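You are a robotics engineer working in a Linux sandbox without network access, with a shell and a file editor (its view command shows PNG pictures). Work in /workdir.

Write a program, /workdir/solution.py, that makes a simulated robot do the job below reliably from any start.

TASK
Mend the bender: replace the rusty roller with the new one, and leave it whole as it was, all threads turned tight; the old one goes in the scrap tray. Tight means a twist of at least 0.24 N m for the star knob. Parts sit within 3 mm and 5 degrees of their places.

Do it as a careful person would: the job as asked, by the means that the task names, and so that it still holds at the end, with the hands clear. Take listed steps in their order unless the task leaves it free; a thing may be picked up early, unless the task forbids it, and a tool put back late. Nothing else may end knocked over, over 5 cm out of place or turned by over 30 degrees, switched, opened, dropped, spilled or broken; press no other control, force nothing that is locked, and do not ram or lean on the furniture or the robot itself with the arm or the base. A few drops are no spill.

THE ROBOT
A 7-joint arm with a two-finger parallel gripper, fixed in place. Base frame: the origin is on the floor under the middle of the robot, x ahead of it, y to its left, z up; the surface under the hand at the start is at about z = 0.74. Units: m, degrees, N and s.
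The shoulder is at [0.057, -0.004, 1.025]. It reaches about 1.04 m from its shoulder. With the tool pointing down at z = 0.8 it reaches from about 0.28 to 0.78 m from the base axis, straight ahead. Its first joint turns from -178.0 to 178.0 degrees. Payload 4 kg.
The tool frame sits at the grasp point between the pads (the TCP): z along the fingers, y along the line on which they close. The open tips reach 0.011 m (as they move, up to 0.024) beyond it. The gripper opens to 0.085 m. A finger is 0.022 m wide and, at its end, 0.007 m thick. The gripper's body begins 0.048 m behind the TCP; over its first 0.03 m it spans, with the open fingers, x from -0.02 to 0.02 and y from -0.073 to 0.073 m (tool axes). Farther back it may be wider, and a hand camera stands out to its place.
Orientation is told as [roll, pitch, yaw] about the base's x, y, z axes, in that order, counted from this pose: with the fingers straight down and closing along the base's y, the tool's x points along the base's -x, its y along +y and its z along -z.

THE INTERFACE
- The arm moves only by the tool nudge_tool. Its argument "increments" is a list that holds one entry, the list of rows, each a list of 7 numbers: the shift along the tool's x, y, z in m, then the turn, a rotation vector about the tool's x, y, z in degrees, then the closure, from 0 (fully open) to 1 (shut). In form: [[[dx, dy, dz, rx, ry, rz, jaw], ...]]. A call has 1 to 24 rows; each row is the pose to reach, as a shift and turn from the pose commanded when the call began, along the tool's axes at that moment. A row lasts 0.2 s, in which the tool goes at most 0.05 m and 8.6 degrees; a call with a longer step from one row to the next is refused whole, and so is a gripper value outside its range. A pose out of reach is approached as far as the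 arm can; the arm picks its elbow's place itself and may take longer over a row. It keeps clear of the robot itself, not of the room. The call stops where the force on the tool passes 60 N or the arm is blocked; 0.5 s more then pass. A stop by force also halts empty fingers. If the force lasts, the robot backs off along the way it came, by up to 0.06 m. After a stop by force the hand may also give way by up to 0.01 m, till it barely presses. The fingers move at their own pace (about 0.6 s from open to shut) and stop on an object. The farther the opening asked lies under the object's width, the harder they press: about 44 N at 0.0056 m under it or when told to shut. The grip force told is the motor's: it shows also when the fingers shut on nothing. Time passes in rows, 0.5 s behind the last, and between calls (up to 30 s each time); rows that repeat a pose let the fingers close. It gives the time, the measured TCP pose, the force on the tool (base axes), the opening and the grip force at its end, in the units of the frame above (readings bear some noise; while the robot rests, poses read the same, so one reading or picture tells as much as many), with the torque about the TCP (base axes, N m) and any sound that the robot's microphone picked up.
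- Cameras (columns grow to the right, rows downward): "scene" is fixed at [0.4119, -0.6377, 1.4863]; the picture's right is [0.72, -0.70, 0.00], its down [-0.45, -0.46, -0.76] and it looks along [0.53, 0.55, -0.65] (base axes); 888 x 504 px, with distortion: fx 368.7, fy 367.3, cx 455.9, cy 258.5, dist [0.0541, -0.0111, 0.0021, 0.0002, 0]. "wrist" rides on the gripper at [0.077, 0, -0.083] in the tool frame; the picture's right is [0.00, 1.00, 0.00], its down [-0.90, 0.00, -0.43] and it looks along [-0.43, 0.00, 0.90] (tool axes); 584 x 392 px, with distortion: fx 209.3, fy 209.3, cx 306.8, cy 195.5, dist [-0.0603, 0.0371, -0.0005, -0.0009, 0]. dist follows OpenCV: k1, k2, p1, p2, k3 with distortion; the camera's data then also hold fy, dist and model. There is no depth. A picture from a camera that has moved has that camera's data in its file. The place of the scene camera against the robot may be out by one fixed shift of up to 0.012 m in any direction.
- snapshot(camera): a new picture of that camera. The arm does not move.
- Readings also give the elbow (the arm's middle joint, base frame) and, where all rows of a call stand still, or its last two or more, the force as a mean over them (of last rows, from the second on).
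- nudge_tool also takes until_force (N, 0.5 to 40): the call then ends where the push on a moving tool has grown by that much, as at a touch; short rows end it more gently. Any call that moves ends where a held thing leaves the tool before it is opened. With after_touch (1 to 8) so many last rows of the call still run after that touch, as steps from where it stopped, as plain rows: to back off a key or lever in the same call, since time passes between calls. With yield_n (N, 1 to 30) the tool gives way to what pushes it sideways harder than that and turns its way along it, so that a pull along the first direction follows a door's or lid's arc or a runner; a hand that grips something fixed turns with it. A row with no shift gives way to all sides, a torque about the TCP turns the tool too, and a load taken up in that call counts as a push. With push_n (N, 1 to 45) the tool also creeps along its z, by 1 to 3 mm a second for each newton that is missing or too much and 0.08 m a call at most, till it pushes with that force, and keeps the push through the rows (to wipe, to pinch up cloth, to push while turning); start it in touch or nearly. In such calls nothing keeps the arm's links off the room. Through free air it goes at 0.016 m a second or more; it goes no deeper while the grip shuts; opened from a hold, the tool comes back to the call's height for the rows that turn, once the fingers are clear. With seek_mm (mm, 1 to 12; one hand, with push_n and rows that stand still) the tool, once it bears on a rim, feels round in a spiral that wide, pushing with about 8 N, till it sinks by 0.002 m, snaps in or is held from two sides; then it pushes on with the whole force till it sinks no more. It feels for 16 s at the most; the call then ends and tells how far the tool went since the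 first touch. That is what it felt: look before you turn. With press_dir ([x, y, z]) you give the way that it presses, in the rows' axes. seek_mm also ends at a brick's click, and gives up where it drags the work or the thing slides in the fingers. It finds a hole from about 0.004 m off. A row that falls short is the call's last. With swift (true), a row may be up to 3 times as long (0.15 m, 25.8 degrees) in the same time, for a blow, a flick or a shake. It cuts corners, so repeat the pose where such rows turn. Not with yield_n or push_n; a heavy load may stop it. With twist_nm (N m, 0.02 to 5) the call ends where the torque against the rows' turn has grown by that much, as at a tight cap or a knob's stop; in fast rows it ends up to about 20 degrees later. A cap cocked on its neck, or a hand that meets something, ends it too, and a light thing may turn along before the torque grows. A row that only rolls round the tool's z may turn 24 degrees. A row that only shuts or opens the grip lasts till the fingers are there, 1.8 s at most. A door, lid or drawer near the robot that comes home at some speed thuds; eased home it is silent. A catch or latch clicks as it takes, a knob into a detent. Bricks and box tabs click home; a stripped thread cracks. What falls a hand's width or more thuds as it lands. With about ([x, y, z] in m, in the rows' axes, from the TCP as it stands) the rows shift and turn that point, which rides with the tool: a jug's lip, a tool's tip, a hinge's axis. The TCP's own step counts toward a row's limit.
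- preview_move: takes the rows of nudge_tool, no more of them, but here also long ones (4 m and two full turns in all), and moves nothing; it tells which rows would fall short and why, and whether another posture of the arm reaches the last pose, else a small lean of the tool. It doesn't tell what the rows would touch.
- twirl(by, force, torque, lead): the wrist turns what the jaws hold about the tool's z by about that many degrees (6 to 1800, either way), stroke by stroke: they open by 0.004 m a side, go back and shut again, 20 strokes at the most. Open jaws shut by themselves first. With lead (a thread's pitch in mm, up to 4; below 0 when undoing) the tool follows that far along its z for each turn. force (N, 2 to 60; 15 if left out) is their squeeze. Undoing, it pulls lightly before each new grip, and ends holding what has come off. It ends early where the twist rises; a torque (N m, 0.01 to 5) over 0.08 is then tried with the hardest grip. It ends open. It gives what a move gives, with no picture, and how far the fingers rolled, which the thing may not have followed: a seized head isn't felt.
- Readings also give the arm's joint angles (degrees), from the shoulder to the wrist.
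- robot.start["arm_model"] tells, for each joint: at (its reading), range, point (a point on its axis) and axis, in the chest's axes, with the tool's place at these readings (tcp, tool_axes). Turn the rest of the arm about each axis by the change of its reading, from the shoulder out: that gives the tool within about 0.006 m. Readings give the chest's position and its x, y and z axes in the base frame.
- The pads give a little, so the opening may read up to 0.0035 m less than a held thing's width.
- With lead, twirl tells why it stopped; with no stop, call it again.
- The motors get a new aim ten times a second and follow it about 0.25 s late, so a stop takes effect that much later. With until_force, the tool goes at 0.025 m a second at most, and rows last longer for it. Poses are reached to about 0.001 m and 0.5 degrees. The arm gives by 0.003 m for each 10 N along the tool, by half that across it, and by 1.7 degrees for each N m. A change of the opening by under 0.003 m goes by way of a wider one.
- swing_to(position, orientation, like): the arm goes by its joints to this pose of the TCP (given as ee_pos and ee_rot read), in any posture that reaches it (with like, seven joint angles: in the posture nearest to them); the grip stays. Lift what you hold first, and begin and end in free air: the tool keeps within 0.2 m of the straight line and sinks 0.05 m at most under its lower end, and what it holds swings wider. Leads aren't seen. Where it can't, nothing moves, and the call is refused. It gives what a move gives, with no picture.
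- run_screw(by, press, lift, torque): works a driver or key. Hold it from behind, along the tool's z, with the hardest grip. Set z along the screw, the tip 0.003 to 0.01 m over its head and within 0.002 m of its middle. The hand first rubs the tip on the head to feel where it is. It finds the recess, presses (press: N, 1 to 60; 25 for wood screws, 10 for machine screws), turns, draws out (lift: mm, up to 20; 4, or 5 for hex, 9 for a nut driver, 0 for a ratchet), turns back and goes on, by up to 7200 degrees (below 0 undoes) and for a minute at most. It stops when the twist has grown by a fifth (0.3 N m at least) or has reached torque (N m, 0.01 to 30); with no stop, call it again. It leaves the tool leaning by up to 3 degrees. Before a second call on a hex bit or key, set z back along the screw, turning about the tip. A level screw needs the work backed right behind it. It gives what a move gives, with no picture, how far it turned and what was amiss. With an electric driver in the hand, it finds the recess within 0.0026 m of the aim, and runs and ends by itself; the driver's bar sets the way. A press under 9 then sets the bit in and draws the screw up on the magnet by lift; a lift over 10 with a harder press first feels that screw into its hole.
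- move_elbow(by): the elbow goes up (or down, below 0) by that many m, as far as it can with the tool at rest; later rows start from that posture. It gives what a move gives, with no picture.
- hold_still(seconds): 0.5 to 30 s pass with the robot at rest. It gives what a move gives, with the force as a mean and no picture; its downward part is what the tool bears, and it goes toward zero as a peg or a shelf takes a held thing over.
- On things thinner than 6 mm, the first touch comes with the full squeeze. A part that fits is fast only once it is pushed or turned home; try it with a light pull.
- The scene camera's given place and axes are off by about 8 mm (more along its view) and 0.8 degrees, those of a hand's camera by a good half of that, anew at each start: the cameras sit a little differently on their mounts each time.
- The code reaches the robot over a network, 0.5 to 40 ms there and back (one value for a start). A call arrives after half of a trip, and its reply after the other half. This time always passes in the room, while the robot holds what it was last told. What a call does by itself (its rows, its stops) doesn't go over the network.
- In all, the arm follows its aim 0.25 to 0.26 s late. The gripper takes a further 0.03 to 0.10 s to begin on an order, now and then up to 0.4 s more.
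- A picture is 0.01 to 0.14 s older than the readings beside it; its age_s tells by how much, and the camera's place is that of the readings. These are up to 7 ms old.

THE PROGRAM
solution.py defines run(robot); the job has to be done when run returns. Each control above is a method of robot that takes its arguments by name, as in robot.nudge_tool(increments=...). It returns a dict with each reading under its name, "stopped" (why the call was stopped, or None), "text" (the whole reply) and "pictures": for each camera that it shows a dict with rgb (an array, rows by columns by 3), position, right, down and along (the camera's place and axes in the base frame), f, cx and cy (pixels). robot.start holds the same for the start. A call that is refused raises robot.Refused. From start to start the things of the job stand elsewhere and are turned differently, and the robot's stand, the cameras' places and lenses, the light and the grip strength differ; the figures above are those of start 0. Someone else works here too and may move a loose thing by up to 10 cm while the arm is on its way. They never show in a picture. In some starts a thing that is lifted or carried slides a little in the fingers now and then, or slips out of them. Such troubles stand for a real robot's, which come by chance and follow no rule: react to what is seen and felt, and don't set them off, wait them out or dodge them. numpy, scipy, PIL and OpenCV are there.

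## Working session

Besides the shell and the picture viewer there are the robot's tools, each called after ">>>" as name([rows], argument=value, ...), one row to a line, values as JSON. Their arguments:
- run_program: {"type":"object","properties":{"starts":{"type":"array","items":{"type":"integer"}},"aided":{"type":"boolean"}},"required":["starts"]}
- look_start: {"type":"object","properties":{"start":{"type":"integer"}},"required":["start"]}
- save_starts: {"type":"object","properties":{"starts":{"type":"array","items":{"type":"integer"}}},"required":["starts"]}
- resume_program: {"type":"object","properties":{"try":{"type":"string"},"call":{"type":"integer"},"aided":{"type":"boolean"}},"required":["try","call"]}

Start 0 reads:
time_s: 0.0
ee_pos: [0.3627, -0.2806, 1.0994]
ee_rot: [0.0, 0.0, 0.0]
force: [-0.5, -0.3, 0.1]
torque: [-0.02, 0.04, 0.01]
width: 0.0851
grasp_force: 0.1
joint angles: [-38.2, 13.5, 6.5, 81.1, -1.5, 85.5, -135.4]
elbow: [0.1358, -0.0643, 1.4348]
chest position: [0.0, 0.0, 1.0248]
chest axes: [[1.0, 0.0, 0.0], [0.0, 1.0, 0.0], [0.0, 0.0, 1.0]]
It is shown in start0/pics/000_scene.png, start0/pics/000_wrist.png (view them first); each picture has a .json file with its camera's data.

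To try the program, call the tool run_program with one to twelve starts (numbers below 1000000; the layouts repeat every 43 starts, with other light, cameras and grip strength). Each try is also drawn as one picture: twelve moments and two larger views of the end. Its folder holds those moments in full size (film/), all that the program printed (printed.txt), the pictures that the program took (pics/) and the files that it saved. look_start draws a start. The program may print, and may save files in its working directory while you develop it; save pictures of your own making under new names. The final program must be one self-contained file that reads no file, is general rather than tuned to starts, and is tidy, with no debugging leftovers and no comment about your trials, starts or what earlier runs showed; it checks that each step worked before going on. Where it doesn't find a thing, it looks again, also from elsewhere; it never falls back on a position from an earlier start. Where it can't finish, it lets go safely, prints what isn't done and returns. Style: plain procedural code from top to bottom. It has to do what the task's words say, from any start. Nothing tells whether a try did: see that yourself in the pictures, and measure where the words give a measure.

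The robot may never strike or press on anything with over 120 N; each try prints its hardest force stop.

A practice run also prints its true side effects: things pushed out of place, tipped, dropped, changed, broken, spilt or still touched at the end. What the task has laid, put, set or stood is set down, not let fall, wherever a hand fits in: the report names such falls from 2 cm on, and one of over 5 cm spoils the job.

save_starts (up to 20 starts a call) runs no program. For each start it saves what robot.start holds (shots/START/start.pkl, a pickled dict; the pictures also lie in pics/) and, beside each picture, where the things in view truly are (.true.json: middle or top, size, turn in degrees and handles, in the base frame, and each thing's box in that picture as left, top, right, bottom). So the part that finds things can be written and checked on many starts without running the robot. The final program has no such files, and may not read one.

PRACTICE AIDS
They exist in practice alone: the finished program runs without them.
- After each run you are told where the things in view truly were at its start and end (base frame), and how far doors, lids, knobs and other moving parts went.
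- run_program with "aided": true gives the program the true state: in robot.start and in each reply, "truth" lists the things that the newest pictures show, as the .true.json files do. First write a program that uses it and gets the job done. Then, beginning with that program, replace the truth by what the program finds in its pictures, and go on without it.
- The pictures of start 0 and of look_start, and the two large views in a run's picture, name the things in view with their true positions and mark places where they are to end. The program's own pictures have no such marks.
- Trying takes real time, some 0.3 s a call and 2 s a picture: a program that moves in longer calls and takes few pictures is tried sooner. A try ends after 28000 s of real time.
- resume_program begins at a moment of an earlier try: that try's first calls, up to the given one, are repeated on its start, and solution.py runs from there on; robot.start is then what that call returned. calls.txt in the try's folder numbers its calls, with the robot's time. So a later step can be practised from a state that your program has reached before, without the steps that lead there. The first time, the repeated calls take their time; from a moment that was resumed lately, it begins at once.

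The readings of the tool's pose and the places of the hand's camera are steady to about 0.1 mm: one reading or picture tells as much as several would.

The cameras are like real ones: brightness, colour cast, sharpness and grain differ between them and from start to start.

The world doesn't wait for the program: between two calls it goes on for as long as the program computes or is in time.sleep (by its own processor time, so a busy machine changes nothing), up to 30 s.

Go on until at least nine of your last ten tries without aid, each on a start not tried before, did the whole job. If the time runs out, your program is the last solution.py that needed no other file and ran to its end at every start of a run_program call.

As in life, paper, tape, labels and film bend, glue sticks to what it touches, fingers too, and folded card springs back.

```bash
cd /workdir; ls -laR . | head -50; cat start0/pics/*.json; nproc; free -g
```

```text
.:
total 16
drwxr-xr-x  4 agent agent 4096 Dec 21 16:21 .
drwxr-xr-x 22 root  root  4096 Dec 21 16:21 ..
drwxr-xr-x  2 agent agent 4096 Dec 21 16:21 pics
drwxr-xr-x  3 agent agent 4096 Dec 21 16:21 start0

./pics:
total 8
drwxr-xr-x 2 agent agent 4096 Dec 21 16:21 .
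drwxr-xr-x 4 agent agent 4096 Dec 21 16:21 ..

./start0:
total 12
drwxr-xr-x 3 agent agent 4096 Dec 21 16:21 .
drwxr-xr-x 4 agent agent 4096 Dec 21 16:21 ..
drwxr-xr-x 2 agent agent 4096 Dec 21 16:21 pics

./start0/pics:
total 776
drwxr-xr-x 2 agent agent   4096 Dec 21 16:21 .
drwxr-xr-x 3 agent agent   4096 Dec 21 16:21 ..
-rw-r--r-- 1 agent agent    276 Jan  1  1970 000_scene.json
-rw-r--r-- 1 agent agent 504534 Jan  1  1970 000_scene.png
-rw-r--r-- 1 agent agent    275 Jan  1  1970 000_wrist.json
-rw-r--r-- 1 agent agent 269186 Jan  1  1970 000_wrist.png
{"position": [0.4119, -0.6377, 1.4863], "right": [0.7172, -0.6969, 0.0], "down": [-0.451, -0.4641, -0.7624], "along": [0.5313, 0.5468, -0.6471], "f": 368.7, "cx": 455.9, "cy": 258.5, "fy": 367.3, "dist": [0.0541, -0.0111, 0.0021, 0.0002, 0], "model": "radial", "age_s": 0.047}{"position": [0.2874, -0.28, 1.183], "right": [-0.0003, 1.0, -0.0017], "down": [0.9031, 0.0009, 0.4295], "along": [0.4295, -0.0014, -0.9031], "f": 209.3, "cx": 306.8, "cy": 195.5, "fy": 209.3, "dist": [-0.0603, 0.0371, -0.0005, -0.0009, 0], "model": "radial", "age_s": 0.036}2
               total        used        free      shared  buff/cache   available
Mem:               3           0           3           0           0           3
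Swap:              0           0           0
```

View /workdir/start0/pics/000_scene.png

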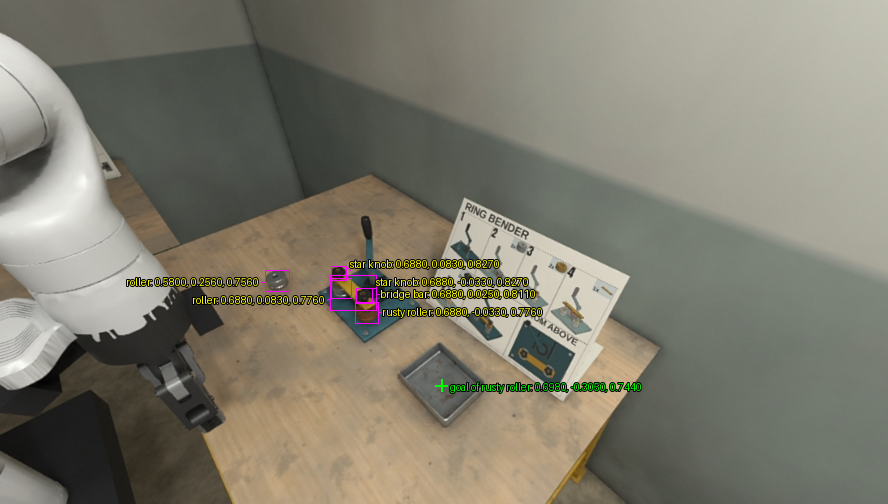

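View /workdir/start0/pics/000_wrist.png

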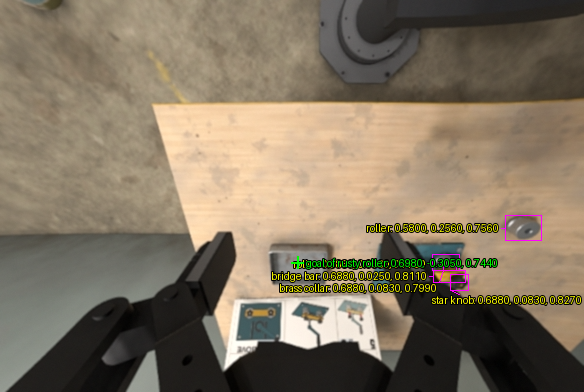

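>>> save_starts(starts=[0,1,2,3,4,5,6,7,8,9,10,11,12,13,14,15,16,17,18,19])

```text
shots/0: start.pkl, pics/000_scene.true.json, pics/000_wrist.true.json
shots/1: start.pkl, pics/000_scene.true.json, pics/000_wrist.true.json
shots/2: start.pkl, pics/000_scene.true.json, pics/000_wrist.true.json
shots/3: start.pkl, pics/000_scene.true.json, pics/000_wrist.true.json
shots/4: start.pkl, pics/000_scene.true.json, pics/000_wrist.true.json
shots/5: start.pkl, pics/000_scene.true.json, pics/000_wrist.true.json
shots/6: start.pkl, pics/000_scene.true.json, pics/000_wrist.true.json
shots/7: start.pkl, pics/000_scene.true.json, pics/000_wrist.true.json
shots/8: start.pkl, pics/000_scene.true.json, pics/000_wrist.true.json
shots/9: start.pkl, pics/000_scene.true.json, pics/000_wrist.true.json
shots/10: start.pkl, pics/000_scene.true.json, pics/000_wrist.true.json
shots/11: start.pkl, pics/000_scene.true.json, pics/000_wrist.true.json
shots/12: start.pkl, pics/000_scene.true.json, pics/000_wrist.true.json
shots/13: start.pkl, pics/000_scene.true.json, pics/000_wrist.true.json
shots/14: start.pkl, pics/000_scene.true.json, pics/000_wrist.true.json
shots/15: start.pkl, pics/000_scene.true.json, pics/000_wrist.true.json
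shots/16: start.pkl, pics/000_scene.true.json, pics/000_wrist.true.json
shots/17: start.pkl, pics/000_scene.true.json, pics/000_wrist.true.json
shots/18: start.pkl, pics/000_scene.true.json, pics/000_wrist.true.json
shots/19: start.pkl, pics/000_scene.true.json, pics/000_wrist.true.json
```

>>> look_start(start=1)

```text
time_s: 0.0
ee_pos: [0.4454, 0.311, 1.0669]
ee_rot: [0.0, 0.0, 0.0]
force: [0.6, -0.4, -0.3]
torque: [0.03, 0.01, 0.0]
width: 0.0853
grasp_force: 0.0
joint angles: [34.1, 26.0, -7.7, 69.2, 3.4, 85.0, 138.6]
elbow: [0.213, 0.0991, 1.402]
chest position: [0.0001, -0.0, 1.025]
chest axes: [[1.0, 0.0, 0.0], [0.0, 1.0, 0.0], [0.0, 0.0, 1.0]]
pictures: runs/002_start1/pics/000_scene.png, runs/002_start1/pics/000_wrist.png
```

```bash
cd /workdir; cat shots/0/pics/*.true.json; echo; python3 -c "
import pickle
d=pickle.load(open('shots/0/start.pkl','rb'))
for k,v in d.items():
    if k=='pictures':
        for c,p in v.items(): print(c,{a:(b if a!='rgb' else b.shape) for a,b in p.items()})
    else: print(k,v)
"; ls shots/0/pics; python3 -V; pip list 2>/dev/null
```

```text
{"time_s": 0.0, "things": [{"name": "roller", "centre": [0.688, 0.083, 0.776], "size": [0.052, 0.052, 0.032], "yaw": -90.0, "tilt": 0, "foot_top_z": [0.76, 0.792], "box": [331, 278, 351, 298]}, {"name": "brass collar", "centre": [0.688, 0.083, 0.799], "size": [0.03, 0.03, 0.014], "yaw": -90.0, "tilt": 0, "foot_top_z": [0.792, 0.806]}, {"name": "roller", "centre": [0.58, 0.256, 0.756], "size": [0.052, 0.052, 0.032], "yaw": -32.0, "tilt": 0, "foot_top_z": [0.74, 0.772], "box": [265, 270, 289, 291]}, {"name": "bridge bar", "centre": [0.688, 0.025, 0.811], "size": [0.164, 0.03, 0.008], "yaw": -90.0, "tilt": 0, "foot_top_z": [0.807, 0.815], "box": [330, 275, 376, 310]}, {"name": "star knob",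 "centre": [0.688, 0.083, 0.827], "size": [0.036, 0.034, 0.024], "yaw": -90.0, "tilt": 0, "foot_top_z": [0.815, 0.839], "box": [331, 266, 346, 280]}, {"name": "star knob", "centre": [0.688, -0.033, 0.827], "size": [0.036, 0.034, 0.024], "yaw": -90.0, "tilt": 0, "foot_top_z": [0.815, 0.839], "box": [356, 288, 372, 303]}, {"name": "rusty roller", "centre": [0.688, -0.033, 0.776], "size": [0.052, 0.052, 0.032], "yaw": -90.0, "tilt": 0, "foot_top_z": [0.76, 0.792], "box": [355, 302, 378, 323]}, {"name": "scrap tray", "top": [0.698, -0.305, 0.744], "size": [0.144, 0.114], "yaw": -90.0}]}{"time_s": 0.0, "things": [{"name": "roller", "centre": [0.688, 0.083, 0.776], "size": [0.052, 0.052, 0.032], "yaw": -90.0, "tilt": 0, "foot_top_z": [0.76, 0.792], "box": [432, 254, 459, 270]}, {"name": "brass collar", "centre": [0.688, 0.083, 0.799], "size": [0.03, 0.03, 0.014], "yaw": -90.0, "tilt": 0, "foot_top_z": [0.792, 0.806], "box": [443, 266, 456, 270]}, {"name": "roller", "centre": [0.58, 0.256, 0.756], "size": [0.052, 0.052, 0.032], "yaw": -32.0, "tilt": 0, "foot_top_z": [0.74, 0.772], "box": [505, 215, 541, 240]}, {"name": "bridge bar", "centre": [0.688, 0.025, 0.811], "size": [0.164, 0.03, 0.008], "yaw": -90.0, "tilt": 0, "foot_top_z": [0.807, 0.815], "box": [433, 270, 465, 282]}, {"name": "star knob", "centre": [0.688, 0.083, 0.827], "size": [0.036, 0.034, 0.024], "yaw": -90.0, "tilt": 0, "foot_top_z": [0.815, 0.839], "box": [450, 274, 468, 290]}, {"name": "star knob", "centre": [0.688, -0.033, 0.827], "size": [0.036, 0.034, 0.024], "yaw": -90.0, "tilt": 0, "foot_top_z": [0.815, 0.839]}, {"name": "rusty roller", "centre": [0.688, -0.033, 0.776], "size": [0.052, 0.052, 0.032], "yaw": -90.0, "tilt": 0, "foot_top_z": [0.76, 0.792]}, {"name": "scrap tray", "top": [0.698, -0.305, 0.744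], "size": [0.144, 0.114], "yaw": -90.0}]}
stopped None
text time_s: 0.0
ee_pos: [0.3627, -0.2806, 1.0994]
ee_rot: [0.0, 0.0, 0.0]
force: [-0.5, -0.3, 0.1]
torque: [-0.02, 0.04, 0.01]
width: 0.0851
grasp_force: 0.1
joint angles: [-38.2, 13.5, 6.5, 81.1, -1.5, 85.5, -135.4]
elbow: [0.1358, -0.0643, 1.4348]
chest position: [0.0, 0.0, 1.0248]
chest axes: [[1.0, 0.0, 0.0], [0.0, 1.0, 0.0], [0.0, 0.0, 1.0]]
time_s 0.0
ee_pos [0.3627, -0.2806, 1.0994]
ee_rot [0.0, 0.0, 0.0]
force [-0.5, -0.3, 0.1]
torque [-0.02, 0.04, 0.01]
width 0.0851
grasp_force 0.1
joint angles [-38.2, 13.5, 6.5, 81.1, -1.5, 85.5, -135.4]
elbow [0.1358, -0.0643, 1.4348]
chest position [0.0, 0.0, 1.0248]
chest axes [[1.0, 0.0, 0.0], [0.0, 1.0, 0.0], [0.0, 0.0, 1.0]]
scene {'position': array([ 0.4119, -0.6377,  1.4863]), 'right': array([ 0.7172, -0.6969,  0.    ]), 'down': array([-0.451 , -0.4641, -0.7624]), 'along': array([ 0.5313,  0.5468, -0.6471]), 'f': 368.7, 'cx': 455.9, 'cy': 258.5, 'fy': 367.3, 'dist': array([ 0.0541, -0.0111,  0.0021,  0.0002,  0.    ]), 'model': 'radial', 'age_s': 0.047, 'rgb': (504, 888, 3)}
wrist {'position': array([ 0.2874, -0.28  ,  1.183 ]), 'right': array([-3.0e-04,  1.0e+00, -1.7e-03]), 'down': array([9.031e-01, 9.000e-04, 4.295e-01]), 'along': array([ 0.4295, -0.0014, -0.9031]), 'f': 209.3, 'cx': 306.8, 'cy': 195.5, 'fy': 209.3, 'dist': array([-0.0603,  0.0371, -0.0005, -0.0009,  0.    ]), 'model': 'radial', 'age_s': 0.036, 'rgb': (392, 584, 3)}
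arm_model {'at': [-38.16, 13.5, 6.46, 81.12, -1.52, 85.45, -135.43], 'range': [[-175.0, 175.0], [-126.0, 126.0], [-175.0, 175.0], [2.0, 145.0], [-175.0, 175.0], [-117.0, 117.0], [-175.0, 175.0]], 'point': [[0.06, 0.0, -0.1284], [0.0567, -0.0042, 0.0], [0.0913, -0.0396, 0.2046], [0.1344, -0.0654, 0.409], [0.2869, -0.2066, 0.3923], [0.3623, -0.2806, 0.384], [0.3624, -0.2805, 0.2165]], 'axis': [[0.0, 0.0, 1.0], [0.6179, 0.7863, 0.0], [-0.1835, 0.1442, -0.9724], [0.7, 0.7136, -0.0263], [-0.7102, 0.6996, 0.079], [0.7018, 0.7124, 0.0001], [-0.0003, 0.0001, 1.0]], 'slides': [False, False, False, False, False, False, False], 'tcp': [0.3625, -0.2805, 0.0745], 'tool_axes': [[-1.0, 0.0, -0.0003], [0.0, 1.0, -0.0001], [0.0003, -0.0001, -1.0]]}
000_scene.json
000_scene.png
000_scene.true.json
000_wrist.json
000_wrist.png
000_wrist.true.json
Python 3.13.15
```

>>> save_starts(starts=[20,21,22,23,24,25,26,27,28,29,30,31,32,33,34,35,36,37,38,39])

```text
shots/20: start.pkl, pics/000_scene.true.json, pics/000_wrist.true.json
shots/21: start.pkl, pics/000_scene.true.json, pics/000_wrist.true.json
shots/22: start.pkl, pics/000_scene.true.json, pics/000_wrist.true.json
shots/23: start.pkl, pics/000_scene.true.json, pics/000_wrist.true.json
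shots/24: start.pkl, pics/000_scene.true.json, pics/000_wrist.true.json
shots/25: start.pkl, pics/000_scene.true.json, pics/000_wrist.true.json
shots/26: start.pkl, pics/000_scene.true.json, pics/000_wrist.true.json
shots/27: start.pkl, pics/000_scene.true.json, pics/000_wrist.true.json
shots/28: start.pkl, pics/000_scene.true.json, pics/000_wrist.true.json
shots/29: start.pkl, pics/000_scene.true.json, pics/000_wrist.true.json
shots/30: start.pkl, pics/000_scene.true.json, pics/000_wrist.true.json
shots/31: start.pkl, pics/000_scene.true.json, pics/000_wrist.true.json
shots/32: start.pkl, pics/000_scene.true.json, pics/000_wrist.true.json
shots/33: start.pkl, pics/000_scene.true.json, pics/000_wrist.true.json
shots/34: start.pkl, pics/000_scene.true.json, pics/000_wrist.true.json
shots/35: start.pkl, pics/000_scene.true.json, pics/000_wrist.true.json
shots/36: start.pkl, pics/000_scene.true.json, pics/000_wrist.true.json
shots/37: start.pkl, pics/000_scene.true.json, pics/000_wrist.true.json
shots/38: start.pkl, pics/000_scene.true.json, pics/000_wrist.true.json
shots/39: start.pkl, pics/000_scene.true.json, pics/000_wrist.true.json
```

>>> save_starts(starts=[40,41,42])

```text
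shots/40: start.pkl, pics/000_scene.true.json, pics/000_wrist.true.json
shots/41: start.pkl, pics/000_scene.true.json, pics/000_wrist.true.json
shots/42: start.pkl, pics/000_scene.true.json, pics/000_wrist.true.json
```

View /workdir/runs/002_start1/pics/000_scene.png

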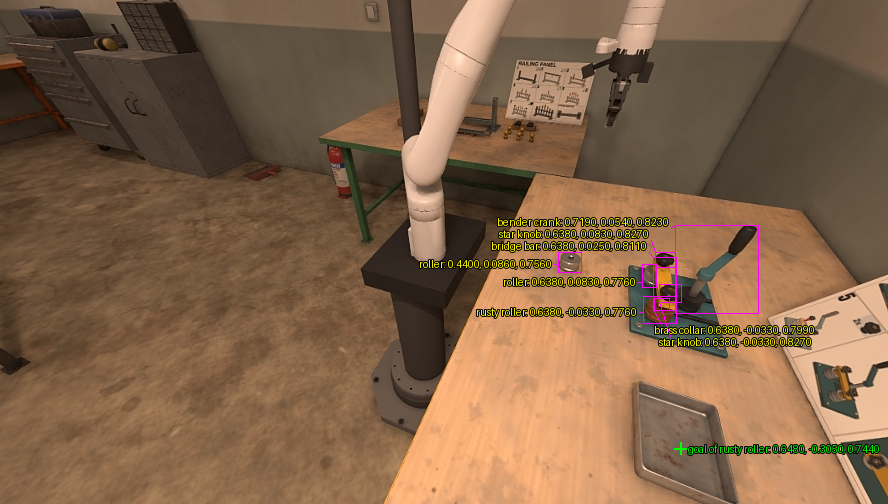

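```bash
cd /workdir; cat > tab.py <<'E'
import json,pickle
for s in range(43):
    d=pickle.load(open(f'shots/{s}/start.pkl','rb'))
    t=json.load(open(f'shots/{s}/pics/000_scene.true.json'))['things']
    print(s,d['ee_pos'],d['ee_rot'],d['chest position'],d['pictures']['scene']['position'],d['pictures']['scene']['rgb'].shape,d['pictures']['wrist']['rgb'].shape,d['pictures']['wrist']['f'])
    print('    ',' | '.join(f"{x['name']} {x.get('centre',x.get('top'))} {x['yaw']}" for x in t))
E
python3 tab.py
python3 - <<'E'
import json,collections
c=collections.defaultdict(set)
for s in range(43):
    for cam in ('scene','wrist'):
        for x in json.load(open(f'/workdir/shots/{s}/pics/000_{cam}.true.json'))['things']:
            c[x['name']].add(tuple(x['size']))
print(c)
E
```

```text
0 [0.3627, -0.2806, 1.0994] [0.0, 0.0, 0.0] [0.0, 0.0, 1.0248] [ 0.4119 -0.6377  1.4863] (504, 888, 3) (392, 584, 3) 209.3
     roller [0.688, 0.083, 0.776] -90.0 | brass collar [0.688, 0.083, 0.799] -90.0 | roller [0.58, 0.256, 0.756] -32.0 | bridge bar [0.688, 0.025, 0.811] -90.0 | star knob [0.688, 0.083, 0.827] -90.0 | star knob [0.688, -0.033, 0.827] -90.0 | rusty roller [0.688, -0.033, 0.776] -90.0 | scrap tray [0.698, -0.305, 0.744] -90.0
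1 [0.4454, 0.311, 1.0669] [0.0, 0.0, 0.0] [0.0001, -0.0, 1.025] [ 0.3935 -0.6341  1.3264] (504, 888, 3) (392, 584, 3) 209.3Traceback (most recent call last):
  File "/workdir/tab.py", line 6, in <module>
    print('    ',' | '.join(f"{x['name']} {x.get('centre',x.get('top'))} {x['yaw']}" for x in t))
                 ~~~~~~~~~~^^^^^^^^^^^^^^^^^^^^^^^^^^^^^^^^^^^^^^^^^^^^^^^^^^^^^^^^^^^^^^^^^^^^^
  File "/workdir/tab.py", line 6, in <genexpr>
    print('    ',' | '.join(f"{x['name']} {x.get('centre',x.get('top'))} {x['yaw']}" for x in t))
                                                                          ~^^^^^^^
KeyError: 'yaw'
Traceback (most recent call last):
  File "<stdin>", line 6, in <module>
KeyError: 'size'
```

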